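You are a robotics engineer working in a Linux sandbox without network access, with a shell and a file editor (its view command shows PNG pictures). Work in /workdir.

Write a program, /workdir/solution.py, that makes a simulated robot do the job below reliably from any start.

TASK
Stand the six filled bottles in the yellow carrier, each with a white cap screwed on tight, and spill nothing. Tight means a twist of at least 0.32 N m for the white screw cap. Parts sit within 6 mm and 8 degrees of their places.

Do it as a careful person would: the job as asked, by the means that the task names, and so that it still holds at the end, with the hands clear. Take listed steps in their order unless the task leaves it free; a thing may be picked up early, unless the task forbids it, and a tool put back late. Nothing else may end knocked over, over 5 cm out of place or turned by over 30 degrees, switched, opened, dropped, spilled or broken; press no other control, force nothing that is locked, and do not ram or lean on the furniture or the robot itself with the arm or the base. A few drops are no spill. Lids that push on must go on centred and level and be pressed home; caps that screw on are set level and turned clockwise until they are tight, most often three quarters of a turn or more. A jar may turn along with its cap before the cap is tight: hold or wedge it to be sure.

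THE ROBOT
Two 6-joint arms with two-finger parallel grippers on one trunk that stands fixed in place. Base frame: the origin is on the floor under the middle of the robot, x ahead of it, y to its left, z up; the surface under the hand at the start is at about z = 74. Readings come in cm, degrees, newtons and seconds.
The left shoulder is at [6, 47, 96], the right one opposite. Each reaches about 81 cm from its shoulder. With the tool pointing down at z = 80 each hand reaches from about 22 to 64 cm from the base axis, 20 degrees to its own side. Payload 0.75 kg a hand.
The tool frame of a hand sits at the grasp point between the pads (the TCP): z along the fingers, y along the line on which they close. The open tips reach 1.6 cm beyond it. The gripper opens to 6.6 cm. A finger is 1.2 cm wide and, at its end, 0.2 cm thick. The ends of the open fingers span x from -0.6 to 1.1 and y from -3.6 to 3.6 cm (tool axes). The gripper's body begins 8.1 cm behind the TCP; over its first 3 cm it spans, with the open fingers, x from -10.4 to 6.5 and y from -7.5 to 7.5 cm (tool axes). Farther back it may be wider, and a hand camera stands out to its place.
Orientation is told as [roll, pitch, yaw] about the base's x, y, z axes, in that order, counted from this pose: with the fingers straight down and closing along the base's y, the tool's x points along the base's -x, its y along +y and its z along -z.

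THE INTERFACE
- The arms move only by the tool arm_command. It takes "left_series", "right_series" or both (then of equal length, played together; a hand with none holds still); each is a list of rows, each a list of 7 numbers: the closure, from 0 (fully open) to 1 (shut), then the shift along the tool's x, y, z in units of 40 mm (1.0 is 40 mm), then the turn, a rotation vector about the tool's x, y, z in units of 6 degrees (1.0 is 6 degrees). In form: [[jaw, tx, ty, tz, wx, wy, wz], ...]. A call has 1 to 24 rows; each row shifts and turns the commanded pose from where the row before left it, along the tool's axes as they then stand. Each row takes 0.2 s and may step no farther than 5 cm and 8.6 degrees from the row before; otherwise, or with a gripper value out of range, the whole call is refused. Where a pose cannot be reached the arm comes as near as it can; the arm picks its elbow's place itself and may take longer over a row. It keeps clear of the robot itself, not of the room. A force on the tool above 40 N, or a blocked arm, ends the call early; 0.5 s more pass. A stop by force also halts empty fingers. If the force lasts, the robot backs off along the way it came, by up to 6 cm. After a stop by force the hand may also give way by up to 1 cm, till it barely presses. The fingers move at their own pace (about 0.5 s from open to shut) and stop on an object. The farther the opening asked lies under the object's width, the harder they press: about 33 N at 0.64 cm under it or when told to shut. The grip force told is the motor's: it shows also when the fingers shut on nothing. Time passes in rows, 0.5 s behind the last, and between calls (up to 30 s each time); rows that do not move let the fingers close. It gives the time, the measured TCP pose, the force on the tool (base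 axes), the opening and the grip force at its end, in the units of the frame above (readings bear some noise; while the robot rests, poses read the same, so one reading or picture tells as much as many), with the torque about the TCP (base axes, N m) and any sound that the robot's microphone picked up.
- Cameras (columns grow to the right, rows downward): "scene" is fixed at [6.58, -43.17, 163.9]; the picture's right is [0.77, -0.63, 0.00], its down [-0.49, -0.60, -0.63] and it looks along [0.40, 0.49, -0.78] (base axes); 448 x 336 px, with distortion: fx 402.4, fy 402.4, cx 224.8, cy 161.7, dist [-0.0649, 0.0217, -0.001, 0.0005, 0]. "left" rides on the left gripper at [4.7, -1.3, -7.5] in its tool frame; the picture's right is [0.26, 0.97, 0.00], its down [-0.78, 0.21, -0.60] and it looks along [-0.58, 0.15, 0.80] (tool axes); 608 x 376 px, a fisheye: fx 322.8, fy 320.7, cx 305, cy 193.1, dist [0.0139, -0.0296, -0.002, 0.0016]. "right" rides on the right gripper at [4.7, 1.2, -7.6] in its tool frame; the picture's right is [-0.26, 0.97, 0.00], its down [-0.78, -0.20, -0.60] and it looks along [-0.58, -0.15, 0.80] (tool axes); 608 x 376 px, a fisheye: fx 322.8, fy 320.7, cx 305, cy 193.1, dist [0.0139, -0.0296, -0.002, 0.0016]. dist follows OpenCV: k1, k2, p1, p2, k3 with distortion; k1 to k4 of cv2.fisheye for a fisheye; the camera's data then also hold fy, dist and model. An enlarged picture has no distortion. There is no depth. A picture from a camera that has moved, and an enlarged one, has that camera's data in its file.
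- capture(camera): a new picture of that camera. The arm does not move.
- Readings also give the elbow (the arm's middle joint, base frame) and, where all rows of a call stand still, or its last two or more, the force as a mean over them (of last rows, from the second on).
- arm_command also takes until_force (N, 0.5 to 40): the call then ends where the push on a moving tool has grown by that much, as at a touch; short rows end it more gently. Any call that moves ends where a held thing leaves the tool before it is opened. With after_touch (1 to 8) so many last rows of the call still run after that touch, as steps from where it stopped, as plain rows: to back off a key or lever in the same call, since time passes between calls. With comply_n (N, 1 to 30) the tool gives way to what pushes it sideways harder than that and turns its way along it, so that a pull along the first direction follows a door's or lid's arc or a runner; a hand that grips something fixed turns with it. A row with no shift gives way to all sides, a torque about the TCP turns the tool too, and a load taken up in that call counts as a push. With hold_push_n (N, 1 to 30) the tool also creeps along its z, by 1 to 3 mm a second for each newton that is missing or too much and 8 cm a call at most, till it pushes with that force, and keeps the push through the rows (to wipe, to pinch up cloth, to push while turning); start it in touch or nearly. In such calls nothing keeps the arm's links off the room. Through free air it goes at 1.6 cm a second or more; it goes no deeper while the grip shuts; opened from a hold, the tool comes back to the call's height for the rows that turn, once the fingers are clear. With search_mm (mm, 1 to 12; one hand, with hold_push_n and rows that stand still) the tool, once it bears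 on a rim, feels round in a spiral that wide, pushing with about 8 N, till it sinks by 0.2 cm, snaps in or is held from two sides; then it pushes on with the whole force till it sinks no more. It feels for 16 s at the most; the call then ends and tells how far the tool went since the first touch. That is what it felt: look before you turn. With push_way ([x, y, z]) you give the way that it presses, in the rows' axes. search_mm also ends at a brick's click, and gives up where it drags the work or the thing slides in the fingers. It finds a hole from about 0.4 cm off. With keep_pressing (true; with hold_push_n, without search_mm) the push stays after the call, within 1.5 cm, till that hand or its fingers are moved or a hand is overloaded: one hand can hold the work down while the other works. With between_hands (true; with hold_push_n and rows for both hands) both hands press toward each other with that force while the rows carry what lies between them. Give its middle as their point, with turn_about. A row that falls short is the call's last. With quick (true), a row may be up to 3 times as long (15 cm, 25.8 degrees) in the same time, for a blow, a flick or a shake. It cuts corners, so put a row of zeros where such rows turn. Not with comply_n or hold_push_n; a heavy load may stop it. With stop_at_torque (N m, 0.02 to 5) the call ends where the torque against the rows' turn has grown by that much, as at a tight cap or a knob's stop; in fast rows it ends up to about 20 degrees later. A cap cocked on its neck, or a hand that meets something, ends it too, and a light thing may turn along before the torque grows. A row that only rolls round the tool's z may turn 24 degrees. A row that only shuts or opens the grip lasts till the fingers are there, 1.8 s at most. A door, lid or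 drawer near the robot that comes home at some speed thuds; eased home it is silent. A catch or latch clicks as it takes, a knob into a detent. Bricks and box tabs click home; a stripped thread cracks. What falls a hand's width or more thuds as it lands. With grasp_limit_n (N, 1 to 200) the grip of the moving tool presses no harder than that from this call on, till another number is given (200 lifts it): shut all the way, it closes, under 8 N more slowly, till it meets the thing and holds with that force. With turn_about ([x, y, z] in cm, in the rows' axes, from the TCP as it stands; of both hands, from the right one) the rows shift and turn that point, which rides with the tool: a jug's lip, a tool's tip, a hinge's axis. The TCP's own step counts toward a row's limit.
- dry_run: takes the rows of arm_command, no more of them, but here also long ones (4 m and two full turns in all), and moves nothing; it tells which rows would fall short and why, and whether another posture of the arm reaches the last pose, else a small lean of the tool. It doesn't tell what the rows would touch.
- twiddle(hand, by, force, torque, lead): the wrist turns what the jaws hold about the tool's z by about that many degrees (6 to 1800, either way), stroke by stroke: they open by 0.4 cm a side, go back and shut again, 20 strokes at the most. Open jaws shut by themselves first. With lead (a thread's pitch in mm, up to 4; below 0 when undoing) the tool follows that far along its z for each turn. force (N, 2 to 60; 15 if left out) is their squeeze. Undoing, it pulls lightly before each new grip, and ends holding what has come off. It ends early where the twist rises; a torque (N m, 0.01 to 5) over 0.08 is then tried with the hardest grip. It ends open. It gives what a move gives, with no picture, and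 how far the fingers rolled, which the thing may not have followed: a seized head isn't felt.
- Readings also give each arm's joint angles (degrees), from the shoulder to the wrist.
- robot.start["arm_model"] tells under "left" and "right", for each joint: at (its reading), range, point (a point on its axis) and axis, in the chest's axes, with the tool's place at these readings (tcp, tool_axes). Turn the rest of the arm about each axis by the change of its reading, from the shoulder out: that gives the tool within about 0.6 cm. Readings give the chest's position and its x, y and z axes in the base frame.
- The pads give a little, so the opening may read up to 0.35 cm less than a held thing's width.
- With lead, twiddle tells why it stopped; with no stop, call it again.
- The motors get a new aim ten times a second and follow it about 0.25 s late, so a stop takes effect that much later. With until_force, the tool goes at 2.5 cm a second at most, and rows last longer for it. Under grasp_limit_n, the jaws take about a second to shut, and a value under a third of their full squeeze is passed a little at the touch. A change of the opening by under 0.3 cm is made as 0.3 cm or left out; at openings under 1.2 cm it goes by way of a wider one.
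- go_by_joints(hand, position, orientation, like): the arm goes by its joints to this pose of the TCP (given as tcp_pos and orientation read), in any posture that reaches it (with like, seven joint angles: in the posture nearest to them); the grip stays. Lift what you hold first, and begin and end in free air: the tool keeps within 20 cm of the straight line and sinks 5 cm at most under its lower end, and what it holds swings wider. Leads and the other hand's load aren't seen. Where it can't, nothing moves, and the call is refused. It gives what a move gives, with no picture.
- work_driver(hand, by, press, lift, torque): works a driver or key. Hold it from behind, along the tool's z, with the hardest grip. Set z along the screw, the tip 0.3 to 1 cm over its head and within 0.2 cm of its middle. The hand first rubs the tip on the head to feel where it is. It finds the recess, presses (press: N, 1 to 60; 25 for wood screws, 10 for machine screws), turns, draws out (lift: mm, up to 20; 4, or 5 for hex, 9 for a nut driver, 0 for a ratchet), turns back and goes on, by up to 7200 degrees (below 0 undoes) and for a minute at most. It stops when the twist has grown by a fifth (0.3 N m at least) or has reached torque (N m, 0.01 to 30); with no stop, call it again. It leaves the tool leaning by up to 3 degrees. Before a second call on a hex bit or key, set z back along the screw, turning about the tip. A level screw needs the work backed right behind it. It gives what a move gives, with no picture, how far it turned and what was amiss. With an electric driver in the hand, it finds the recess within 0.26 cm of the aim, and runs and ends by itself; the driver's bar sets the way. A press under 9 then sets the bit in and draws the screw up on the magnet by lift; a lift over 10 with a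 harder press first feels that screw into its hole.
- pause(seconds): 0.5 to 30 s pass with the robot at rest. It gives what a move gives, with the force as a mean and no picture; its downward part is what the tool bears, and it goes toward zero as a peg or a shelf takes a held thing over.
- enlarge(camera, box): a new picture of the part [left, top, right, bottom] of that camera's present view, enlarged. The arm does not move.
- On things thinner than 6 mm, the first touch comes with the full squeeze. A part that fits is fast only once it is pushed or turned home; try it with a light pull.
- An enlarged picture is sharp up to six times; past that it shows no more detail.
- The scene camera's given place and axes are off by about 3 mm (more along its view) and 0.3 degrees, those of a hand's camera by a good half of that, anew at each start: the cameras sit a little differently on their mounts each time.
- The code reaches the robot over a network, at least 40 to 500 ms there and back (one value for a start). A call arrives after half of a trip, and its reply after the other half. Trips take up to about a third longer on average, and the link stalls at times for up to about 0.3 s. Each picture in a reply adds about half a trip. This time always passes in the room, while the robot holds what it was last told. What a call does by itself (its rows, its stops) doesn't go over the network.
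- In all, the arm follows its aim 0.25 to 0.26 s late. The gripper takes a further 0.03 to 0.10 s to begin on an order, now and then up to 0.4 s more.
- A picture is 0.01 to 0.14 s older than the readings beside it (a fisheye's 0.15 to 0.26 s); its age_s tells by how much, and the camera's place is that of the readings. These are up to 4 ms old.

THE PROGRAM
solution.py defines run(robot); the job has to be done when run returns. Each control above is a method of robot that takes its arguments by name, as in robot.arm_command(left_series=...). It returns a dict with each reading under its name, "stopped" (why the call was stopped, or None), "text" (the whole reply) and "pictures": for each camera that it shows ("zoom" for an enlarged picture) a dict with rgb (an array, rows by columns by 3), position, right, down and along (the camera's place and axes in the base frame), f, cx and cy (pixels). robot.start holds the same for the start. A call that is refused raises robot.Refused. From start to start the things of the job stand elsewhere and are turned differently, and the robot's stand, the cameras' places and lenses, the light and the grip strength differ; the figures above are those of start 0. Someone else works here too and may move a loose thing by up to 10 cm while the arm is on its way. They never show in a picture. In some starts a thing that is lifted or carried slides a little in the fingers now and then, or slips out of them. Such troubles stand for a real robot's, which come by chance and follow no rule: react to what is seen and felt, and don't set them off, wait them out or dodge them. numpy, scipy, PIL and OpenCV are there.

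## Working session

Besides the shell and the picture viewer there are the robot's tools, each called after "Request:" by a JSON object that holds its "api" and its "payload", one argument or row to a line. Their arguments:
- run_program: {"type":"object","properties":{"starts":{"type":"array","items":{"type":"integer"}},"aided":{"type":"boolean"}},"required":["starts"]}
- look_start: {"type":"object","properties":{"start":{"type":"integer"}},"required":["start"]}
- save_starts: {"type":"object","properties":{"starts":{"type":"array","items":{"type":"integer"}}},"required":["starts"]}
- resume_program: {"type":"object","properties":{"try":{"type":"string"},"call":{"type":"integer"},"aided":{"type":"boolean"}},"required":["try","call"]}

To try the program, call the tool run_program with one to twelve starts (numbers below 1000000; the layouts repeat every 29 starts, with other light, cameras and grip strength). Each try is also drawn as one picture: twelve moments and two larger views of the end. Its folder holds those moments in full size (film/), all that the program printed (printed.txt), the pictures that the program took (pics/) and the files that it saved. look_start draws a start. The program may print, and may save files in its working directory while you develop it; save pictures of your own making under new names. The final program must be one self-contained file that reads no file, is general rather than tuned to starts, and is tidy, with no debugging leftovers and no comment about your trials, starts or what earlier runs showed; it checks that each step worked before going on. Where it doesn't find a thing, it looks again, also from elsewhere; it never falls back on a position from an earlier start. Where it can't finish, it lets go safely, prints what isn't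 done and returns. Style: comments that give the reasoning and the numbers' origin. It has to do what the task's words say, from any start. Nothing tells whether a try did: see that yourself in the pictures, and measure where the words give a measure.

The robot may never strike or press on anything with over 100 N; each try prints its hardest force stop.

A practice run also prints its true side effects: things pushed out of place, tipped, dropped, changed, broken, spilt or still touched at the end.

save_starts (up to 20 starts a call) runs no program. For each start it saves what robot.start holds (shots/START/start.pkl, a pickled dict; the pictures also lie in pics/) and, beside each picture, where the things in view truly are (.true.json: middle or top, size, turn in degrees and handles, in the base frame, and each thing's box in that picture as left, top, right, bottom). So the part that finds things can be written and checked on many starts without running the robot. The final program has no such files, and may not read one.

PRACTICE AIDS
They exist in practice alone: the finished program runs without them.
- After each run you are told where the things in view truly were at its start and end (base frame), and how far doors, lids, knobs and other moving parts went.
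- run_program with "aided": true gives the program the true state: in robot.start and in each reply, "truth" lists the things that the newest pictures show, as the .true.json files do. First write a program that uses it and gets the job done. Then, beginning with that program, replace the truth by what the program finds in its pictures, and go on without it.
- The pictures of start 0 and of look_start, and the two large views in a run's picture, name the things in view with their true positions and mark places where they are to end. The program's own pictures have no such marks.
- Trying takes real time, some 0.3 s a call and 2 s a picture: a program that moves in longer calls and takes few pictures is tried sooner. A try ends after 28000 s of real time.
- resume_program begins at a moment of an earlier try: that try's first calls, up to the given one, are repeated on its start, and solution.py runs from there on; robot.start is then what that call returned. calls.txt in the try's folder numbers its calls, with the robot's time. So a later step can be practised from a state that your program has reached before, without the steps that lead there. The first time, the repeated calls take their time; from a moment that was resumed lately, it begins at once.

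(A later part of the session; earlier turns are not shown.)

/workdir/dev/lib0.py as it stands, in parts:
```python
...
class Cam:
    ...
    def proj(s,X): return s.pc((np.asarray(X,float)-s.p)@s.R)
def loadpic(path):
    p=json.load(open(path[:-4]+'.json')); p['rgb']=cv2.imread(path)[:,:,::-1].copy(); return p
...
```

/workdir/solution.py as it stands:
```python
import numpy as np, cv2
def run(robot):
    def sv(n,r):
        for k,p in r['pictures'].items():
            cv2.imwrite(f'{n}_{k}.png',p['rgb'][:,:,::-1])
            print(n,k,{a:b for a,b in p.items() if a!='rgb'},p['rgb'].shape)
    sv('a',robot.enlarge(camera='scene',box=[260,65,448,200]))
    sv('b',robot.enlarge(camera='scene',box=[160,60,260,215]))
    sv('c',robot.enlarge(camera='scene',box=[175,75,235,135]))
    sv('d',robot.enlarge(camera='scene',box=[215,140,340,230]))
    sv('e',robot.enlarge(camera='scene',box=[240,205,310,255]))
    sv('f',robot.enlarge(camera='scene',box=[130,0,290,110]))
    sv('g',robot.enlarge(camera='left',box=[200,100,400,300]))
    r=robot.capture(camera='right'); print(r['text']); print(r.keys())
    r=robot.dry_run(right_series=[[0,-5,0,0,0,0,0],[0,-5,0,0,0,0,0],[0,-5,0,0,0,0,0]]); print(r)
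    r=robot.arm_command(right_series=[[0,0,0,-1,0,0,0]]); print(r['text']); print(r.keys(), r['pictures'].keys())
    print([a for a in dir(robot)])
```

```bash
cd /workdir; cat > dev/core0.py <<'E'
import numpy as np, cv2, pickle
from scipy.spatial.transform import Rotation as Rot
np.set_printoptions(precision=2,suppress=True,linewidth=170)
SIDE={'left':1,'right':-1}
def Rz(a):
    c,s=np.cos(np.radians(a)),np.sin(np.radians(a)); return np.array([[c,-s,0],[s,c,0],[0,0,1.]])
def Ry(a):
    c,s=np.cos(np.radians(a)),np.sin(np.radians(a)); return np.array([[c,0,s],[0,1.,0],[-s,0,c]])
def Rx(a):
    c,s=np.cos(np.radians(a)),np.sin(np.radians(a)); return np.array([[1.,0,0],[0,c,-s],[0,s,c]])
DOWN=np.diag([-1.,1,-1])
def rpy2R(o): return Rz(o[2])@Ry(o[1])@Rx(o[0])@DOWN
def R2rpy(R): return Rot.from_matrix(R@DOWN).as_euler('xyz',degrees=True)
LO=np.array([-175,-104,2,-175,-105,-175.]);HI=np.array([175,70,178,175,126,175.])
def fk(h,q,full=False):
    s=-SIDE[h]; S=np.array([6,47*SIDE[h],96.])
    R=Rz(s*q[0])@Ry(q[1]); E=S+R@[5.955,0,30]; R=R@Ry(q[2]); W=E+R[:,2]*30
    R=R@Rz(s*q[3])@Ry(q[4])@Rz(s*q[5]); p=W+R[:,2]*19.97
    return (p,R,S,E,W) if full else (p,R)
def ik(h,p,R,like=None):
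    s=-SIDE[h]; S=np.array([6,47*SIDE[h],96.]); W=np.asarray(p)-R[:,2]*19.97-S
    a=np.degrees(np.arctan2(W[1],W[0])); r=np.hypot(W[0],W[1]); d=np.linalg.norm(W); L=np.hypot(5.955,30); off=np.degrees(np.arctan2(5.955,30))
    c=(d*d-L*L-900)/(60*L)
    if abs(c)>1: return None
    b=np.arccos(c); q2=np.degrees(np.arctan2(r,W[2])-np.arctan2(30*np.sin(b),L+30*np.cos(b)))-off; q3=np.degrees(b)+off
    M=(Rz(a)@Ry(q2+q3)).T@R; out=[]
    for g in (1,-1):
        q5=g*np.degrees(np.arccos(np.clip(M[2,2],-1,1))); q4=np.degrees(np.arctan2(g*M[1,2],g*M[0,2])); q6=np.degrees(np.arctan2(g*M[2,1],-g*M[2,0]))
        q=np.array([s*a,q2,q3,s*q4,q5,s*q6])
        if (q>=LO).all() and (q<=HI).all(): out.append(q)
    if not out: return None
    like=np.zeros(6) if like is None else like
    return min(out,key=lambda q:np.abs(q-like).sum())
def q6(r,h): return np.delete(np.array(r[h+'_joint angles']),2)
def q7(q): return [float(v) for v in np.insert(q,2,0)]
class Arm:
    def __init__(s,robot,h):
        s.rb=robot;s.h=h;s.r=robot.start;s.p=np.array(s.r[h+'_tcp_pos']);s.R=rpy2R(s.r[h+'_orientation']);s.jaw=0.;s.q=q6(s.r,h)
    def read(s): return np.array(s.r[s.h+'_tcp_pos']),rpy2R(s.r[s.h+'_orientation'])
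    def joints_to(s,q):
        p,R=fk(s.h,q); s.r=s.rb.go_by_joints(hand=s.h,position=[float(v) for v in p],orientation=[float(v) for v in R2rpy(R)],like=q7(q)); s.p,s.R,s.q=p,R,np.array(q,float); return s.r
    def play(s,poses,**kw):
        rows=[]
        for p,R in poses:
            rows.append([s.jaw]+[float(v) for v in s.R.T@(p-s.p)/4]+[float(v) for v in Rot.from_matrix(s.R.T@R).as_rotvec(degrees=True)/6]); s.p,s.R=np.array(p,float),R
        for i in range(0,len(rows),24):
            s.r=s.rb.arm_command(**{s.h+'_series':rows[i:i+24]},**kw)
            if s.r['stopped']: print('STOP',s.r['text']); break
        q=ik(s.h,s.p,s.R,q6(s.r,s.h))
        if q is not None: s.q=q
        return s.r
    def line(s,p,R=None,step=3.,turn=6.,hold=0,**kw):
        R=s.R if R is None else R; p=np.array(p,float); w=Rot.from_matrix(s.R.T@R).as_rotvec()
        n=int(max(1,np.ceil(np.linalg.norm(p-s.p)/step),np.ceil(np.degrees(np.linalg.norm(w))/turn)))
        return s.play([(s.p+(p-s.p)*t,s.R@Rot.from_rotvec(w*t).as_matrix()) for t in list(np.arange(1,n+1)/n)+[1]*hold],**kw)
    def qline(s,q,hold=0):
        q=np.array(q,float); n=1
        while True:
            P=[fk(s.h,s.q+(q-s.q)*t) for t in np.arange(0,n+1)/n]
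            if all(np.linalg.norm(a[0]-b[0])<3.5 and Rot.from_matrix(a[1].T@b[1]).magnitude()<np.radians(7) for a,b in zip(P,P[1:])) and np.abs(q-s.q).max()/n<10: break
            n+=1
        return s.play(P[1:]+[P[-1]]*hold)
    def rep(s,tag=''):
        p,R=s.read(); print(tag,s.h,'t',s.r['clock'],'cmd',s.p,'err',p-s.p,'rot',Rot.from_matrix(R@s.R.T).as_rotvec(degrees=True),'q',q6(s.r,s.h),'dq',q6(s.r,s.h)-s.q,'F',s.r[s.h+'_force'],'T',s.r[s.h+'_torque'],'gap',s.r[s.h+'_finger_gap'],s.r[s.h+'_grasp_force'])
E
cat > dev/gen1.py <<'E'
import sys; sys.path.insert(0,'dev')
from lib0 import *
from core0 import *
d=pickle.load(open('shots/15/start.pkl','rb'))
for h in SIDE:
    p,R=fk(h,q6(d,h)); print(p,d[h+'_tcp_pos'],R2rpy(R),d[h+'_orientation'],ik(h,p,R),q6(d,h))
h='right'
c=Cam(d['pictures'][h]); p,R=fk(h,q6(d,h)); cp=R.T@(c.p-p); cR=R.T@c.R
rng=np.random.default_rng(0); out=[]
cor=np.array([[49.6+a*7.45,1+b*11.1,z] for a in(-1,1) for b in (-1,1) for z in (75,84.2)])
while len(out)<26:
    q=rng.uniform([20,-30,25,-100,-20,-170],[85,45,130,100,120,170])
    p,R,S,E,W=fk(h,q,True)
    pts=np.array([[x,y,z] for x in(-11,7) for y in(-7.5,7.5) for z in (-8,-16)]+[[0,0,2]])@R.T+p
    if pts[:,2].min()<104 or W[2]<108 or p[0]<15 or p[0]>55 or p[1]>15: continue
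    c.p=p+R@cp; c.R=R@cR
    uv=c.proj(cor)
    if np.linalg.norm(c.p-[49.6,1,80])>52: continue
    if uv[:,0].min()<150 or uv[:,0].max()>450 or uv[:,1].min()<10 or uv[:,1].max()>300: continue
    out.append(q)
o=[np.array([61,25,50,0,105,61.])]
while out:
    i=int(np.argmin([np.abs(q-o[-1]).sum() for q in out])); o.append(out.pop(i))
for a,b in zip(o,o[1:]):
    m=99999
    for t in np.linspace(0,1,20):
        p,R=fk(h,a+(b-a)*t); m=min(m,(np.array([[x,y,z] for x in(-11,7) for y in(-7.5,7.5) for z in (-8,-16)]+[[0,0,2]])@R.T+p)[:,2].min())
    print(b.round(),p.round(),R[:,2].round(2),round(m,1))
print([[int(v) for v in q.round()] for q in o[1:]])
E
python3 dev/gen1.py
```

```text
[ 31.27  16.39 108.46] [31.31, 16.41, 108.5] [ 0.63  0.65 -0.21] [0.6, 0.6, -0.1] [50.4  8.3 74.8  0.1 97.8 50.2] [50.4  8.3 74.8  0.1 97.8 50.2]
[ 28.21  -5.74 104.37] [28.25, -5.73, 104.36] [-0.79  0.43  0.2 ] [-0.8, 0.4, 0.1] [61.7 23.3 60.7 -0.  96.9 61.5] [61.7 23.3 60.7  0.  96.9 61.5]
[61.  8. 74. 11. 79. 65.] [ 25.  -5. 110.] [-0.    0.37 -0.93] 106.5
[27.  6. 80. 34. 78. 26.] [ 41. -17. 111.] [-0.02  0.61 -0.79] 108.5
[27. -9. 98. 56. 56. 60.] [ 38. -16. 118.] [ 0.2   0.87 -0.46] 109.7
[ 49. -24. 125.  54.  10.  70.] [ 31. -14. 114.] [ 0.51  0.81 -0.29] 104.4
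[ 40. -12. 105.  19.  27. 166.] [ 40. -15. 116.] [ 0.57  0.67 -0.47] 104.4
[ 66. -13. 110. -29.  30. 145.] [ 28.  -8. 112.] [ 0.54  0.64 -0.55] 106.0
[ 62.  -4.  98. -29.  36. 141.] [ 34.  -6. 112.] [ 0.61  0.53 -0.58] 107.0
[ 73. -10. 112. -42.  37. 162.] [ 26.  -7. 109.] [ 0.59  0.55 -0.59] 105.1
[ 54.   8.  82. -10.  41. 159.] [ 41.  -4. 112.] [ 0.54  0.54 -0.65] 105.1
[ 64.  -6. 100.  -8.  51.  98.] [ 27.  -8. 109.] [ 0.35  0.47 -0.81] 106.8
[36. 26. 48. 28. 75. 86.] [ 47.  -6. 113.] [ 0.11  0.65 -0.76] 106.9
[ 34.  28.  31.  14.  87. 162.] [ 50. -12. 120.] [ 0.33  0.52 -0.79] 110.7
[ 73.  42.  26. -24.  90. 135.] [ 31.   7. 109.] [ 0.49  0.2  -0.85] 106.9
[ 68.  14.  68. -11. 105.   4.] [ 25. -11. 108.] [ 0.12 -0.17 -0.98] 106.4
[ 54.  25.  57. -16. 102. -23.] [ 37. -13. 106.] [ 0.18 -0.22 -0.96] 104.0
[ 46.  -8.  90.  -9.  73. -44.] [ 36. -20. 113.] [ 0.4   0.2  -0.89] 104.0
[  46.  -15.  110.  -36.   41. -118.] [ 41. -22. 112.] [ 0.77  0.24 -0.6 ] 106.7
[  40.  -13.  107.  -12.   39. -142.] [ 41. -21. 111.] [ 0.65  0.37 -0.66] 106.7
[  48.  -10.   93.   -6.   42. -167.] [ 39. -13. 118.] [ 0.6   0.56 -0.58] 107.1
[  25.    3.   80.    4.   66. -157.] [ 49. -26. 113.] [ 0.46  0.28 -0.84] 111.2
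[  53.   15.   64.  -15.   67. -154.] [ 42.  -7. 114.] [ 0.53  0.31 -0.79] 111.2
[  51.   26.   54.  -12.   72. -147.] [ 45.  -5. 108.] [ 0.44  0.24 -0.87] 106.4
[  75.   25.   54.  -55.   79. -110.] [ 35.   0. 116.] [ 0.85  0.08 -0.52] 106.4
[ 75.  41.  29. -47. 108. -98.] [ 33.  -1. 111.] [ 0.66 -0.24 -0.71] 109.0
[ 27.  35.  30.  37. 108.  34.] [ 45. -14. 114.] [-0.22  0.53 -0.82] 106.0
[  58.  -23.  124.  -74.   20. -124.] [ 34. -15. 115.] [ 0.76  0.59 -0.27] 104.3
[[61, 8, 74, 11, 79, 65], [27, 6, 80, 34, 78, 26], [27, -9, 98, 56, 56, 60], [49, -24, 125, 54, 10, 70], [40, -12, 105, 19, 27, 166], [66, -13, 110, -29, 30, 145], [62, -4, 98, -29, 36, 141], [73, -10, 112, -42, 37, 162], [54, 8, 82, -10, 41, 159], [64, -6, 100, -8, 51, 98], [36, 26, 48, 28, 75, 86], [34, 28, 31, 14, 87, 162], [73, 42, 26, -24, 90, 135], [68, 14, 68, -11, 105, 4], [54, 25, 57, -16, 102, -23], [46, -8, 90, -9, 73, -44], [46, -15, 110, -36, 41, -118], [40, -13, 107, -12, 39, -142], [48, -10, 93, -6, 42, -167], [25, 3, 80, 4, 66, -157], [53, 15, 64, -15, 67, -154], [51, 26, 54, -12, 72, -147], [75, 25, 54, -55, 79, -110], [75, 41, 29, -47, 108, -98], [27, 35, 30, 37, 108, 34], [58, -23, 124, -74, 20, -124]]
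```

```bash
cd /workdir; cat > dev/x1.py <<'E'
Q=[[61, 8, 74, 11, 79, 65], [27, 6, 80, 34, 78, 26], [27, -9, 98, 56, 56, 60], [49, -24, 125, 54, 10, 70], [40, -12, 105, 19, 27, 166], [66, -13, 110, -29, 30, 145], [62, -4, 98, -29, 36, 141], [73, -10, 112, -42, 37, 162], [54, 8, 82, -10, 41, 159], [64, -6, 100, -8, 51, 98], [36, 26, 48, 28, 75, 86], [34, 28, 31, 14, 87, 162], [73, 42, 26, -24, 90, 135], [68, 14, 68, -11, 105, 4], [54, 25, 57, -16, 102, -23], [46, -8, 90, -9, 73, -44], [46, -15, 110, -36, 41, -118], [40, -13, 107, -12, 39, -142], [48, -10, 93, -6, 42, -167], [25, 3, 80, 4, 66, -157], [53, 15, 64, -15, 67, -154], [51, 26, 54, -12, 72, -147], [75, 25, 54, -55, 79, -110], [75, 41, 29, -47, 108, -98], [27, 35, 30, 37, 108, 34], [58, -23, 124, -74, 20, -124],[61, 8, 74, 11, 79, 65]]
def run(robot):
    log=[]
    for box in ([178,100,228,150],[178,135,228,185],[178,165,228,215],[215,140,290,196],[270,150,345,225]):
        robot.enlarge(camera='scene',box=box)
    L,R=Arm(robot,'left'),Arm(robot,'right')
    L.qline([5,-10,80,0,100,5],hold=2); L.rep('park')
    for q in Q:
        R.qline(q,hold=2); R.rep()
        r=R.r
        pic=robot.capture(camera='right')['pictures']['right']
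        log.append((q,{k:v for k,v in r.items() if k!='pictures'},pic))
    pickle.dump(log,open('log.pkl','wb'))
    for i in range(3):
        R.play([(R.p,R.R)]*3); R.rep('still')
    for d in ([0,0,.2],[0,0,.2],[0,0,.2],[0,0,.2],[0,0,-.2],[0,0,-.2],[0,0,-.2],[0,0,-.2],[0,0,-.2],[0,0,-.2],[.2,0,0],[.2,0,0],[.2,0,0],[.2,0,0],[-.2,0,0],[-.2,0,0],[-.2,0,0],[-.2,0,0],[-.2,0,0],[-.2,0,0]):
        R.line(R.p+d); R.rep(str(d))
    R.r=robot.pause(seconds=3); R.rep('pause')
    R.joints_to([61,8,74,0,98,61]); R.rep('joints'); print(R.r['text'])
E
cat dev/core0.py dev/x1.py > solution.py
```

```text
(no output)
```

Request:
{"api": "run_program", "payload": {
  "starts": [15],
  "aided": true
}}

```text
start 15: the program ran to its end; ended at 143 s after 88 calls; force stops 0; side effects: none; picture: runs/004_start15/film.png
truly, at the start (base frame, cm): filled bottle middle [55.3, 21.6, 86.7], turned 3.0 degrees; filled bottle middle [54.3, 31.0, 86.7], turned -66.0 degrees; filled bottle middle [33.7, 13.4, 86.7], turned -117.0 degrees; filled bottle middle [54.6, -16.5, 86.7], turned -90.0 degrees; filled bottle middle [51.6, -26.0, 86.7], turned -90.0 degrees; filled bottle middle [44.6, -19.0, 86.7], turned -90.0 degrees; white screw cap middle [35.1, 24.8, 75.7], turned -118.0 degrees; white screw cap middle [30.6, -8.1, 75.7], turned 155.0 degrees; white screw cap middle [37.2, -13.3, 75.7], turned 34.0 degrees; white screw cap middle [37.8, -1.9, 75.7], turned -15.0 degrees; white screw cap middle [35.7, -25.2, 75.7], turned 61.0 degrees; white screw cap middle [30.0, -23.1, 75.7], turned -8.0 degrees; grey work board middle [44.1, 1.0, 74.5], turned -90.0 degrees; bottle carrier middle [49.6, 1.0, 79.6], turned -90.0 degrees; blue water sample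 middle [44.6, -34.5, 75.4], turned -178.0 degrees
truly, at the end (base frame, cm): filled bottle middle [55.3, 21.6, 86.7], turned 3.0 degrees; filled bottle middle [54.3, 31.0, 86.7], turned -66.0 degrees; filled bottle middle [33.7, 13.4, 86.7], turned -117.0 degrees; filled bottle middle [54.6, -16.5, 86.7], turned -90.0 degrees; filled bottle middle [51.6, -26.0, 86.7], turned -90.0 degrees; filled bottle middle [44.6, -19.0, 86.7], turned -90.0 degrees; white screw cap middle [35.1, 24.8, 75.7], turned -118.0 degrees; white screw cap middle [30.6, -8.1, 75.7], turned 155.0 degrees; white screw cap middle [37.2, -13.3, 75.7], turned 34.0 degrees; white screw cap middle [37.8, -1.9, 75.7], turned -15.0 degrees; white screw cap middle [35.7, -25.2, 75.7], turned 61.0 degrees; white screw cap middle [30.0, -23.1, 75.7], turned -8.0 degrees; grey work board middle [44.1, 1.0, 74.5], turned -90.0 degrees; bottle carrier middle [49.6, 1.0, 79.6], turned -90.0 degrees; blue water sample middle [44.6, -34.5, 75.4], turned -178.0 degrees
truly, parts that move: brown sample box left front ear turns from 90 (shut) to 0 (open) degrees: -0 at the start, -0 to -0 on the way, -0 at the end; brown sample box left side turns from 90 (shut) to 0 (open) degrees: 0 at the start, 0 to 0 on the way, 0 at the end; brown sample box left back ear turns from 90 (shut) to 0 (open) degrees: 0 at the start, 0 to 0 on the way, 0 at the end
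.02, 0.0] gap 6.6 0.0
[-0.2, 0, 0] right t 132.8 cmd [ 25.74  -4.75 110.13] err [ 0.16 -0.15  0.21] rot [ 0.24 -0.33 -0.2 ] q [60.   8.2 74.2 11.1 78.5 64. ] dq [-0.25 -0.3   0.1  -0.17 -0.06 -0.14] F [0.2, -0.3, 0.6] T [0.0, 0.0, -0.01] gap 6.6 0.1
[-0.2, 0, 0] right t 133.8 cmd [ 25.54  -4.75 110.13] err [ 0.16 -0.08  0.14] rot [ 0.15 -0.22 -0.1 ] q [60.3  8.2 74.2 11.1 78.5 64.2] dq [-0.2  -0.1  -0.17 -0.09  0.06 -0.17] F [1.7, 1.2, 2.2] T [-0.03, 0.02, -0.01] gap 6.6 0.0
[-0.2, 0, 0] right t 134.9 cmd [ 25.34  -4.75 110.13] err [ 0.11  0.01 -0.01] rot [-0.04 -0.01 -0.09] q [60.7  8.2 74.5 11.1 78.4 64.6] dq [-0.05  0.11 -0.15 -0.01  0.08 -0.01] F [1.4, 1.8, 0.9] T [-0.05, 0.07, 0.03] gap 6.6 0.1
[-0.2, 0, 0] right t 135.9 cmd [ 25.14  -4.75 110.13] err [ 0.15  0.05 -0.01] rot [-0.14 -0.   -0.19] q [60.9  8.2 74.5 11.  78.4 64.8] dq [-0.1   0.31 -0.42 -0.03  0.19 -0.04] F [1.1, 0.5, 0.9] T [-0.06, 0.09, 0.0] gap 6.6 0.0
[-0.2, 0, 0] right t 136.9 cmd [ 24.94  -4.75 110.13] err [ 0.18  0.08 -0.22] rot [-0.33  0.11 -0.18] q [61.1  8.2 74.9 10.9 78.2 65.1] dq [-0.15  0.51 -0.29 -0.05  0.11  0.02] F [0.5, 1.6, 0.9] T [-0.07, 0.04, 0.03] gap 6.6 0.0
[-0.2, 0, 0] right t 138.0 cmd [ 24.74  -4.75 110.13] err [ 0.19  0.16 -0.35] rot [-0.33  0.11 -0.08] q [61.4  8.2 75.1 10.9 78.1 65.3] dq [-0.11  0.71 -0.35  0.03  0.12 -0.02] F [1.8, 1.8, 1.4] T [-0.01, 0.03, 0.03] gap 6.6 0.0
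pause right t 141.8 cmd [ 24.74  -4.75 110.13] err [ 0.17  0.13 -0.34] rot [-0.33  0.11 -0.08] q [61.4  8.1 75.2 10.8 78.  65.3] dq [-0.11  0.61 -0.25 -0.07  0.02 -0.02] F [2.3, 1.8, 1.0] T [-0.05, 0.03, -0.01] gap 6.6 0.0
joints right t 143.3 cmd [ 25.29 -12.21 109.08] err [-0.17  0.05 -0.54] rot [-0.3  0.3 -0.3] q [61.2  8.1 74.9  0.2 97.5 61.4] dq [ 0.2  0.1  0.9  0.2 -0.5  0.4] F [-1.7, -2.1, -1.2] T [0.08, -0.03, 0.0] gap 6.6 0.0
clock: 143.3
left_tcp_pos: [38.17, 44.23, 117.11]
left_orientation: [-1.7, -9.9, 0.4]
left_force: [0.3, -0.9, 0.5]
left_torque: [-0.02, -0.03, -0.02]
left_finger_gap: 6.6
left_grasp_force: 0.1
left_joint angles: [4.3, -10.1, 0.0, 80.3, 0.9, 99.8, 4.8]
left_elbow: [6.6, 47.0, 126.61]
right_tcp_pos: [25.12, -12.16, 108.54]
right_orientation: [-0.3, 0.3, -0.3]
right_force: [-1.7, -2.1, -1.2]
right_torque: [0.08, -0.03, 0.0]
right_finger_gap: 6.6
right_grasp_force: 0.0
right_joint angles: [61.2, 8.1, 0.0, 74.9, 0.2, 97.5, 61.4]
right_elbow: [10.91, -38.11, 124.89]
chest position: [-0.0, 0.01, 96.0]
chest axes: [[1.0, 0.0, 0.0], [0.0, 1.0, 0.0], [0.0, 0.0, 1.0]]
```

```bash
cd /workdir; ls runs; cat runs/*/printed.txt | grep -v zoom | tail -85
```

```text
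003_start15
004_start15
right_tcp_pos: [28.16, -5.82, 108.5]
right_orientation: [-0.6, 0.4, 0.2]
right_force: [-2.1, -3.2, -1.6]
right_torque: [0.04, -0.04, 0.01]
right_finger_gap: 6.6
right_grasp_force: 0.0
right_joint angles: [61.7, 24.9, 0.0, 50.0, 0.1, 105.8, 61.5]
right_elbow: [14.6, -31.09, 120.7]
right joints allow a turn about the tool's z of: [110.0, -230.0]
chest position: [-0.0, 0.01, 96.0]
chest axes: [[1.0, 0.0, 0.0], [0.0, 1.0, 0.0], [0.0, 0.0, 1.0]]
dict_keys(['stopped', 'text', 'clock', 'left_tcp_pos', 'left_orientation', 'left_force', 'left_torque', 'left_finger_gap', 'left_grasp_force', 'left_joint angles', 'left_elbow', 'right_tcp_pos', 'right_orientation', 'right_force', 'right_torque', 'right_finger_gap', 'right_grasp_force', 'right_joint angles', 'right_elbow', "right joints allow a turn about the tool's z of", 'chest position', 'chest axes', 'pictures']) dict_keys([])
['Refused', '__class__', '__delattr__', '__dict__', '__dir__', '__doc__', '__eq__', '__firstlineno__', '__format__', '__ge__', '__getattr__', '__getattribute__', '__getstate__', '__gt__', '__hash__', '__init__', '__init_subclass__', '__le__', '__lt__', '__module__', '__ne__', '__new__', '__reduce__', '__reduce_ex__', '__repr__', '__setattr__', '__sizeof__', '__static_attributes__', '__str__', '__subclasshook__', '__weakref__', '_answer', '_n', 'start']
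park left t 5.7 cmd [ 38.19  44.18 117.17] err [ 0.26 -0.04 -0.29] rot [-0.81  0.36  0.18] q [ 4.5 -9.5 80.1  0.9 99.7  4.9] dq [-0.5  0.5  0.1  0.9 -0.3 -0.1] F [2.5, -0.6, 1.6] T [0.03, -0.04, 0.01] gap 6.6 0.0
 right t 7.7 cmd [ 25.14  -4.75 110.53] err [ 0.02  0.09 -0.62] rot [-0.94  0.05  0.24] q [61.2  8.6 74.1 10.6 79.1 64.9] dq [ 0.2  0.6  0.1 -0.4  0.1 -0.1] F [1.6, 3.2, 1.4] T [-0.08, 0.0, -0.03] gap 6.6 0.0
 right t 10.7 cmd [ 40.47 -17.18 111.44] err [ 0.44 -0.09 -0.43] rot [-0.15  1.06 -0.08] q [26.4  7.2 79.2 34.4 78.8 25.9] dq [-0.6  1.2 -0.8  0.4  0.8 -0.1] F [3.0, 0.1, 1.1] T [-0.02, -0.01, -0.01] gap 6.6 0.0
 right t 14.0 cmd [ 37.65 -15.47 118.02] err [ 0.23 -0.11 -0.39] rot [-0.21  0.54  0.37] q [26.4 -8.4 97.9 56.5 56.8 59.3] dq [-0.6  0.6 -0.1  0.5  0.8 -0.7] F [3.0, 0.9, 0.8] T [-0.05, 0.0, 0.06] gap 6.6 0.1
 right t 16.8 cmd [ 31.18 -13.76 114.35] err [ 0.02 -0.11 -0.  ] rot [0.31 0.43 0.05] q [ 48.5 -24.1 125.1  56.4  10.6  67.9] dq [-0.5 -0.1  0.1  2.4  0.6 -2.1] F [1.7, 0.4, 0.0] T [-0.03, 0.03, 0.08] gap 6.6 0.1
 right t 20.8 cmd [ 40.   -14.61 115.52] err [-0.28 -0.23 -0.09] rot [0.46 0.28 0.14] q [ 39.8 -12.7 106.   20.6  26.7 164.7] dq [-0.2 -0.7  1.   1.6 -0.3 -1.3] F [-2.4, -1.0, -0.9] T [0.06, -0.03, -0.04] gap 6.6 0.1
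 right t 25.0 cmd [ 28.7   -7.92 112.14] err [ 0.06  0.12 -0.23] rot [-0.11  0.38 -0.16] q [ 66.  -12.6 109.9 -29.   30.  145.3] dq [ 0.   0.4 -0.1  0.   0.   0.3] F [1.0, 2.3, 0.9] T [0.04, 0.02, -0.02] gap 6.6 0.0
 right t 27.1 cmd [ 34.11  -6.25 112.88] err [-0.26 -0.26  0.15] rot [0.22 0.11 0.03] q [ 62.1  -4.8  98.6 -28.7  36.  140.9] dq [ 0.1 -0.8  0.6  0.3  0.  -0.1] F [-1.5, -2.3, -0.6] T [0.06, -0.04, 0.04] gap 6.6 0.0
 right t 29.5 cmd [ 26.48  -7.52 108.29] err [-0.01  0.16 -0.19] rot [-0.07  0.03 -0.11] q [ 73.2  -9.6 111.9 -42.5  37.  162.7] dq [ 0.2  0.4 -0.1 -0.5 -0.   0.7] F [0.9, 1.8, 0.7] T [0.06, 0.04, 0.05] gap 6.6 0.1
 right t 32.5 cmd [ 40.25  -3.72 111.98] err [-0.09 -0.28  0.3 ] rot [0.12 0.28 0.01] q [ 53.8   7.4  82.2  -9.2  41.3 158.4] dq [-0.2 -0.6  0.2  0.8  0.3 -0.6] F [-1.6, -1.9, -1.7] T [0.06, -0.02, -0.01] gap 6.6 0.1
 right t 36.2 cmd [ 27.31  -8.24 108.16] err [ 0.02  0.11 -0.33] rot [-0.01  0.19 -0.41] q [ 64.1  -5.7 100.3  -8.1  50.6  98.6] dq [ 0.1  0.3  0.3 -0.1 -0.4  0.6] F [1.0, 2.8, 0.4] T [0.01, -0.05, 0.02] gap 6.6 0.1
 right t 39.4 cmd [ 46.79  -6.17 113.68] err [ 0.12 -0.45  0.2 ] rot [ 0.27  0.43 -0.49] q [35.4 25.6 48.4 28.5 75.2 86.1] dq [-0.6 -0.4  0.4  0.5  0.2  0.1] F [-3.6, -3.2, -1.9] T [0.01, -0.08, -0.08] gap 6.6 0.0
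 right t 43.4 cmd [ 49.66 -11.73 119.1 ] err [-0.02 -0.08  0.17] rot [0.42 0.23 0.04] q [ 33.7  28.   30.7  14.6  87.3 162. ] dq [-0.3  0.  -0.3  0.6  0.3  0. ] F [-3.6, -2.5, -3.2] T [0.05, -0.02, 0.0] gap 6.6 0.0
 right t 47.1 cmd [ 31.06   7.19 108.63] err [-0.22 -0.13  0.51] rot [0.54 0.02 0.06] q [ 73.1  41.   26.9 -23.8  89.7 135.2] dq [ 0.1 -1.   0.9  0.2 -0.3  0.2] F [-1.2, -1.4, -0.9] T [-0.02, 0.04, 0.01] gap 6.6 0.0
 right t 52.9 cmd [ 24.49 -11.05 108.37] err [ 0.01  0.29 -0.45] rot [-0.3   0.17  0.1 ] q [ 68.1  14.7  67.8 -11.  104.9   4. ] dq [ 0.1  0.7 -0.2 -0.  -0.1  0. ] F [1.8, 3.5, 1.0] T [0.0, -0.04, -0.02] gap 6.6 0.1
 right t 55.5 cmd [ 37.56 -12.72 105.68] err [-0.08 -0.03 -0.05] rot [ 0.32  0.33 -0.17] q [ 53.9  24.8  57.3 -15.6 101.9 -22.9] dq [-0.1 -0.2  0.3  0.4 -0.1  0.1] F [-1.2, -1.8, -1.3] T [-0.05, 0.04, 0.0] gap 6.6 0.1
 right t 58.2 cmd [ 35.82 -20.42 112.85] err [-0.09  0.13 -0.47] rot [-0.01  0.61 -0.11] q [ 46.1  -7.8  90.5  -8.7  72.8 -43.8] dq [ 0.1  0.2  0.5  0.3 -0.2  0.2] F [1.3, 2.1, 1.4] T [-0.08, 0.01, 0.01] gap 6.6 0.0
 right t 63.0 cmd [ 40.69 -22.16 112.03] err [ 0.01 -0.04 -0.36] rot [ 0.31  0.84 -0.65] q [  45.9  -14.7  110.1  -35.6   41.2 -117.4] dq [-0.1  0.3  0.1  0.4  0.2  0.6] F [1.3, 1.5, 0.1] T [0.06, 0.02, -0.02] gap 6.6 0.1
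 right t 65.4 cmd [ 41.08 -20.97 111.13] err [-0.36 -0.34 -0.21] rot [-0.04  0.58 -0.2 ] q [  39.9  -13.7  107.9  -11.7   39.3 -142. ] dq [-0.1 -0.7  0.9  0.3  0.3  0. ] F [-2.0, -1.1, -0.7] T [-0.08, 0.03, 0.01] gap 6.6 0.0
 right t 67.9 cmd [ 38.34 -13.17 118.85] err [-0.23 -0.32 -0.01] rot [ 0.36  0.16 -0.14] q [  47.9  -10.8   93.9   -5.8   41.8 -166.8] dq [-0.1 -0.8  0.9  0.2 -0.2  0.2] F [-1.9, -1.2, -1.4] T [0.09, -0.06, 0.02] gap 6.6 0.0
 right t 71.1 cmd [ 48.58 -25.74 112.23] err [-0.31 -0.35 -0.08] rot [ 0.57  0.47 -0.14] q [  24.4    2.2   81.1    4.9   65.8 -157.4] dq [-0.6 -0.8  1.1  0.9 -0.2 -0.4] F [-3.5, -1.0, -1.7] T [-0.05, -0.07, -0.02] gap 6.6 0.0
 right t 74.3 cmd [ 42.31  -6.73 113.22] err [-0.37 -0.2   0.22] rot [0.34 0.22 0.12] q [  53.1   14.2   64.7  -14.7   67.  -154. ] dq [ 0.1 -0.8  0.7  0.3  0.   0. ] F [-1.6, -2.3, -1.3] T [0.06, -0.02, 0.05] gap 6.6 0.1
 right t 76.5 cmd [ 45.16  -4.91 108.34] err [-0.19 -0.07  0.35] rot [ 0.35 -0.02  0.25] q [  51.    25.4   54.4  -11.6   71.9 -147.3] dq [ 0.  -0.6  0.4  0.4 -0.1 -0.3] F [-2.7, -2.7, -2.1] T [0.03, -0.07, 0.03] gap 6.6 0.1
 right t 79.4 cmd [ 35.33   0.43 116.09] err [-0.11  0.4  -0.46] rot [-0.41  0.38  0.41] q [  75.2   25.7   53.5  -54.6   79.  -110.4] dq [ 0.2  0.7 -0.5  0.4  0.  -0.4] F [0.2, -2.0, -1.1] T [0.02, 0.04, 0.07] gap 6.6 0.0
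 right t 82.2 cmd [ 32.62  -1.33 110.71] err [-0.04  0.04  0.37] rot [ 0.02 -0.24 -0.28] q [ 75.1  42.2  26.2 -47.7 109.2 -99.1] dq [ 0.1  1.2 -2.8 -0.7  1.2 -1.1] F [-0.8, -2.6, -1.8] T [0.04, -0.08, 0.03] gap 6.6 0.1
 right t 89.8 cmd [ 45.44 -14.07 113.48] err [ 0.52  0.08 -1.01] rot [-0.22  1.44 -0.18] q [ 26.7  37.   28.7  37.7 108.6  34.5] dq [-0.3  2.  -1.3  0.7  0.6  0.5] F [6.2, 2.8, 1.4] T [-0.12, 0.02, 0.01] gap 6.6 0.0
 right t 101.5 cmd [ 33.44 -15.48 114.79] err [ 0.07  0.06 -0.18] rot [ 0.17  0.18 -0.35] q [  58.2  -22.7  124.1  -75.4   20.3 -122.2] dq [ 0.2  0.3  0.1 -1.4  0.3  1.8] F [-0.1, 1.4, 1.0] T [-0.05, -0.03, -0.05] gap 6.6 0.2
 right t 112.1 cmd [ 25.14  -4.75 110.53] err [ 0.06 -0.22  0.13] rot [ 0.13 -0.42 -0.  ] q [60.9  7.5 74.3 10.7 78.9 64.7] dq [-0.1 -0.5  0.3 -0.3 -0.1 -0.3] F [-0.9, -2.5, -2.8] T [0.09, -0.08, 0.01] gap 6.6 0.1
still right t 114.1 cmd [ 25.14  -4.75 110.53] err [ 0.06 -0.21  0.15] rot [ 0.13 -0.52 -0.  ] q [60.9  7.6 74.3 10.7 78.9 64.8] dq [-0.1 -0.4  0.3 -0.3 -0.1 -0.2] F [-1.1, -2.3, -0.9] T [0.04, -0.07, -0.03] gap 6.6 0.1
still right t 115.5 cmd [ 25.14  -4.75 110.53] err [ 0.06 -0.2   0.17] rot [ 0.13 -0.42  0.1 ] q [60.9  7.6 74.2 10.7 78.9 64.8] dq [-0.1 -0.4  0.2 -0.3 -0.1 -0.2] F [-1.6, -2.4, -1.7] T [0.04, -0.06, -0.01] gap 6.6 0.1
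still right t 117.0 cmd [ 25.14  -4.75 110.53] err [ 0.05 -0.19  0.18] rot [ 0.13 -0.42  0.1 ] q [60.9  7.6 74.2 10.8 78.9 64.8] dq [-0.1 -0.4  0.2 -0.2 -0.1 -0.2] F [-0.8, -2.1, -0.7] T [0.04, -0.06, -0.01] gap 6.6 0.0
[0, 0, 0.2] right t 118.0 cmd [ 25.14  -4.75 110.73] err [ 0.04 -0.2   0.09] rot [ 0.03 -0.42  0.  ] q [60.9  7.6 74.  10.8 79.2 64.9] dq [-0.1  -0.46  0.47 -0.19 -0.2  -0.18] F [-1.2, -1.5, -1.2] T [0.04, -0.04, -0.04] gap 6.6 0.1
[0, 0, 0.2] right t 119.1 cmd [ 25.14  -4.75 110.93] err [ 0.04 -0.16  0.16] rot [ 0.13 -0.42 -0.  ] q [61.   7.7 73.3 10.8 79.6 64.9] dq [ 0.   -0.42  0.24 -0.17 -0.2  -0.26] F [-0.1, -1.5, -1.7] T [0.05, -0.04, -0.01] gap 6.6 0.0
[0, 0, 0.2] right t 120.1 cmd [ 25.14  -4.75 111.13] err [ 0.02 -0.19  0.23] rot [ 0.13 -0.42 -0.  ] q [61.   7.7 72.8 10.8 80.2 65.1] dq [ 0.   -0.49  0.21 -0.16 -0.   -0.14] F [-1.4, -2.7, -1.5] T [0.09, -0.04, -0.04] gap 6.6 0.1
[0, 0, 0.2] right t 121.2 cmd [ 25.14  -4.75 111.33] err [-0.03 -0.21  0.18] rot [ 0.14 -0.32 -0.  ] q [61.   7.7 72.5 10.8 80.5 65.2] dq [ 0.   -0.56  0.4  -0.14 -0.11 -0.12] F [-1.2, -2.0, -2.6] T [0.04, -0.05, 0.0] gap 6.6 0.0
[0, 0, -0.2] right t 122.2 cmd [ 25.14  -4.75 111.13] err [-0.04 -0.2   0.39] rot [ 0.14 -0.32 -0.  ] q [61.   7.7 72.5 10.8 80.5 65.2] dq [ 0.   -0.49 -0.09 -0.16  0.3  -0.04] F [-0.7, -0.3, 0.2] T [-0.03, 0.0, 0.01] gap 6.6 0.0
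[0, 0, -0.2] right t 123.3 cmd [ 25.14  -4.75 110.93] err [-0.01 -0.17  0.41] rot [ 0.14 -0.32 -0.  ] q [61.   7.7 72.8 10.8 80.1 65.2] dq [ 0.   -0.42 -0.26 -0.17  0.3   0.04] F [1.1, 1.0, 0.5] T [-0.06, 0.02, 0.01] gap 6.6 0.2
[0, 0, -0.2] right t 124.3 cmd [ 25.14  -4.75 110.73] err [ 0.02 -0.12  0.39] rot [ 0.14 -0.32 -0.1 ] q [61.   7.7 73.2 10.8 79.7 65.1] dq [ 0.   -0.36 -0.33 -0.19  0.3   0.02] F [0.2, -0.4, 0.2] T [-0.04, 0.0, 0.03] gap 6.6 0.1
[0, 0, -0.2] right t 125.4 cmd [ 25.14  -4.75 110.53] err [ 0.05 -0.09  0.35] rot [ 0.24 -0.33 -0.2 ] q [61.   7.7 73.7 10.8 79.2 65.1] dq [ 0.  -0.3 -0.3 -0.2  0.2  0.1] F [1.5, 0.9, 1.3] T [-0.07, 0.01, 0.02] gap 6.6 0.1
[0, 0, -0.2] right t 126.5 cmd [ 25.14  -4.75 110.33] err [ 0.09 -0.05  0.34] rot [ 0.24 -0.33 -0.3 ] q [61.   7.7 74.1 10.8 78.8 65.1] dq [ 0.   -0.24 -0.36 -0.22  0.2   0.18] F [-0.1, 1.2, 1.3] T [-0.04, 0.01, 0.02] gap 6.6 0.0
[0, 0, -0.2] right t 127.5 cmd [ 25.14  -4.75 110.13] err [ 0.11 -0.01  0.34] rot [ 0.24 -0.33 -0.3 ] q [61.   7.7 74.5 10.8 78.3 65.1] dq [ 0.   -0.19 -0.42 -0.23  0.09  0.26] F [1.0, 0.3, 1.8] T [-0.09, 0.02, 0.04] gap 6.6 0.1
[0.2, 0, 0] right t 128.5 cmd [ 25.34  -4.75 110.13] err [-0.1   0.    0.32] rot [ 0.24 -0.33 -0.2 ] q [61.   7.7 74.6 10.8 78.3 64.9] dq [ 0.25 -0.39 -0.05 -0.31 -0.02  0.29] F [-1.0, 0.1, 0.2] T [-0.03, 0.01, -0.02] gap 6.6 0.1
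[0.2, 0, 0] right t 129.6 cmd [ 25.54  -4.75 110.13] err [-0.09 -0.12  0.29] rot [ 0.23 -0.43 -0.2 ] q [60.7  7.8 74.6 10.9 78.3 64.6] dq [ 0.2  -0.5   0.23 -0.29 -0.14  0.23] F [-0.8, -0.8, -0.5] T [0.0, -0.02, 0.0] gap 6.6 0.1
[0.2, 0, 0] right t 130.7 cmd [ 25.74  -4.75 110.13] err [-0.09 -0.1   0.16] rot [ 0.14 -0.32 -0.2 ] q [60.4  8.  74.5 11.  78.3 64.4] dq [ 0.15 -0.5   0.4  -0.27 -0.26  0.26] F [-1.5, -2.0, -1.1] T [0.08, -0.07, -0.03] gap 6.6 0.0
[0.2, 0, 0] right t 131.7 cmd [ 25.94  -4.75 110.13] err [-0.03 -0.16  0.21] rot [ 0.24 -0.33 -0.2 ] q [60.   8.2 74.2 11.1 78.5 64. ] dq [-0.   -0.51  0.38 -0.25 -0.18  0.09] F [-2.2, -2.0, -1.5] T [0.05, -0.02, 0.0] gap 6.6 0.0
[-0.2, 0, 0] right t 132.8 cmd [ 25.74  -4.75 110.13] err [ 0.16 -0.15  0.21] rot [ 0.24 -0.33 -0.2 ] q [60.   8.2 74.2 11.1 78.5 64. ] dq [-0.25 -0.3   0.1  -0.17 -0.06 -0.14] F [0.2, -0.3, 0.6] T [0.0, 0.0, -0.01] gap 6.6 0.1
[-0.2, 0, 0] right t 133.8 cmd [ 25.54  -4.75 110.13] err [ 0.16 -0.08  0.14] rot [ 0.15 -0.22 -0.1 ] q [60.3  8.2 74.2 11.1 78.5 64.2] dq [-0.2  -0.1  -0.17 -0.09  0.06 -0.17] F [1.7, 1.2, 2.2] T [-0.03, 0.02, -0.01] gap 6.6 0.0
[-0.2, 0, 0] right t 134.9 cmd [ 25.34  -4.75 110.13] err [ 0.11  0.01 -0.01] rot [-0.04 -0.01 -0.09] q [60.7  8.2 74.5 11.1 78.4 64.6] dq [-0.05  0.11 -0.15 -0.01  0.08 -0.01] F [1.4, 1.8, 0.9] T [-0.05, 0.07, 0.03] gap 6.6 0.1
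[-0.2, 0, 0] right t 135.9 cmd [ 25.14  -4.75 110.13] err [ 0.15  0.05 -0.01] rot [-0.14 -0.   -0.19] q [60.9  8.2 74.5 11.  78.4 64.8] dq [-0.1   0.31 -0.42 -0.03  0.19 -0.04] F [1.1, 0.5, 0.9] T [-0.06, 0.09, 0.0] gap 6.6 0.0
[-0.2, 0, 0] right t 136.9 cmd [ 24.94  -4.75 110.13] err [ 0.18  0.08 -0.22] rot [-0.33  0.11 -0.18] q [61.1  8.2 74.9 10.9 78.2 65.1] dq [-0.15  0.51 -0.29 -0.05  0.11  0.02] F [0.5, 1.6, 0.9] T [-0.07, 0.04, 0.03] gap 6.6 0.0
[-0.2, 0, 0] right t 138.0 cmd [ 24.74  -4.75 110.13] err [ 0.19  0.16 -0.35] rot [-0.33  0.11 -0.08] q [61.4  8.2 75.1 10.9 78.1 65.3] dq [-0.11  0.71 -0.35  0.03  0.12 -0.02] F [1.8, 1.8, 1.4] T [-0.01, 0.03, 0.03] gap 6.6 0.0
pause right t 141.8 cmd [ 24.74  -4.75 110.13] err [ 0.17  0.13 -0.34] rot [-0.33  0.11 -0.08] q [61.4  8.1 75.2 10.8 78.  65.3] dq [-0.11  0.61 -0.25 -0.07  0.02 -0.02] F [2.3, 1.8, 1.0] T [-0.05, 0.03, -0.01] gap 6.6 0.0
joints right t 143.3 cmd [ 25.29 -12.21 109.08] err [-0.17  0.05 -0.54] rot [-0.3  0.3 -0.3] q [61.2  8.1 74.9  0.2 97.5 61.4] dq [ 0.2  0.1  0.9  0.2 -0.5  0.4] F [-1.7, -2.1, -1.2] T [0.08, -0.03, 0.0] gap 6.6 0.0
clock: 143.3
left_tcp_pos: [38.17, 44.23, 117.11]
left_orientation: [-1.7, -9.9, 0.4]
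left_force: [0.3, -0.9, 0.5]
left_torque: [-0.02, -0.03, -0.02]
left_finger_gap: 6.6
left_grasp_force: 0.1
left_joint angles: [4.3, -10.1, 0.0, 80.3, 0.9, 99.8, 4.8]
left_elbow: [6.6, 47.0, 126.61]
right_tcp_pos: [25.12, -12.16, 108.54]
right_orientation: [-0.3, 0.3, -0.3]
right_force: [-1.7, -2.1, -1.2]
right_torque: [0.08, -0.03, 0.0]
right_finger_gap: 6.6
right_grasp_force: 0.0
right_joint angles: [61.2, 8.1, 0.0, 74.9, 0.2, 97.5, 61.4]
right_elbow: [10.91, -38.11, 124.89]
chest position: [-0.0, 0.01, 96.0]
chest axes: [[1.0, 0.0, 0.0], [0.0, 1.0, 0.0], [0.0, 0.0, 1.0]]
```

```bash
cd /workdir; python3 - <<'E'
import sys; sys.path.insert(0,'dev')
from lib0 import *
D='runs/004_start15/pics/'
ims=[]
# rectify the bottle onto the vertical plane through its axis
out=[]
for k in (1,2,3):
    c=Cam(loadpic(D+f'00{k}_zoom.png')); print(c.rgb.shape,c.f)
    b=np.array([33.7,13.4,75]); v=b-c.p; v[2]=0; v/=np.linalg.norm(v); u=np.array([v[1],-v[0],0])
    xs,zs=np.meshgrid(np.arange(-5,5,.025),np.arange(25,-2,-.025))
    uv=c.proj(b+xs[...,None]*u+zs[...,None]*[0,0,1.]).astype(np.float32)
    out.append(cv2.remap(c.rgb,uv[...,0],uv[...,1],cv2.INTER_CUBIC))
im=out[0].copy()
for o in out[1:]: m=(im.sum(2)==0)|(cv2.dilate((im.sum(2)==0).astype(np.uint8),np.ones((9,9)))>0); im[m]=o[m]
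im=im[:,:,::-1].copy()
for z in range(0,25): cv2.line(im,(0,int((25-z)*40)),(20,int((25-z)*40)),(0,255,255)); cv2.putText(im,str(z),(22,int((25-z)*40)+4),0,.4,(0,255,255))
W=np.zeros((1080,1320,3),np.uint8); W[:,:400]=im
for i,k in enumerate((4,5)):
    a=cv2.imread(D+f'00{k}_zoom.png'); a=cv2.resize(a,None,fx=1.6,fy=1.6); W[i*540:i*540+a.shape[0],400:400+a.shape[1]]=a
cv2.imwrite('dev/a.png',W)
ps=sorted(glob.glob(D+'*_right.png'))[1:]
ims=[cv2.resize(cv2.imread(p),None,fx=.6,fy=.6,interpolation=cv2.INTER_AREA) for p in ps[:25]]
cv2.imwrite('dev/b.png',np.vstack([np.hstack(ims[i:i+5]) for i in range(0,25,5)]))
E
```

```text
(333, 448, 3) 2664.9
(333, 448, 3) 2669.5
(333, 448, 3) 2664.9
```

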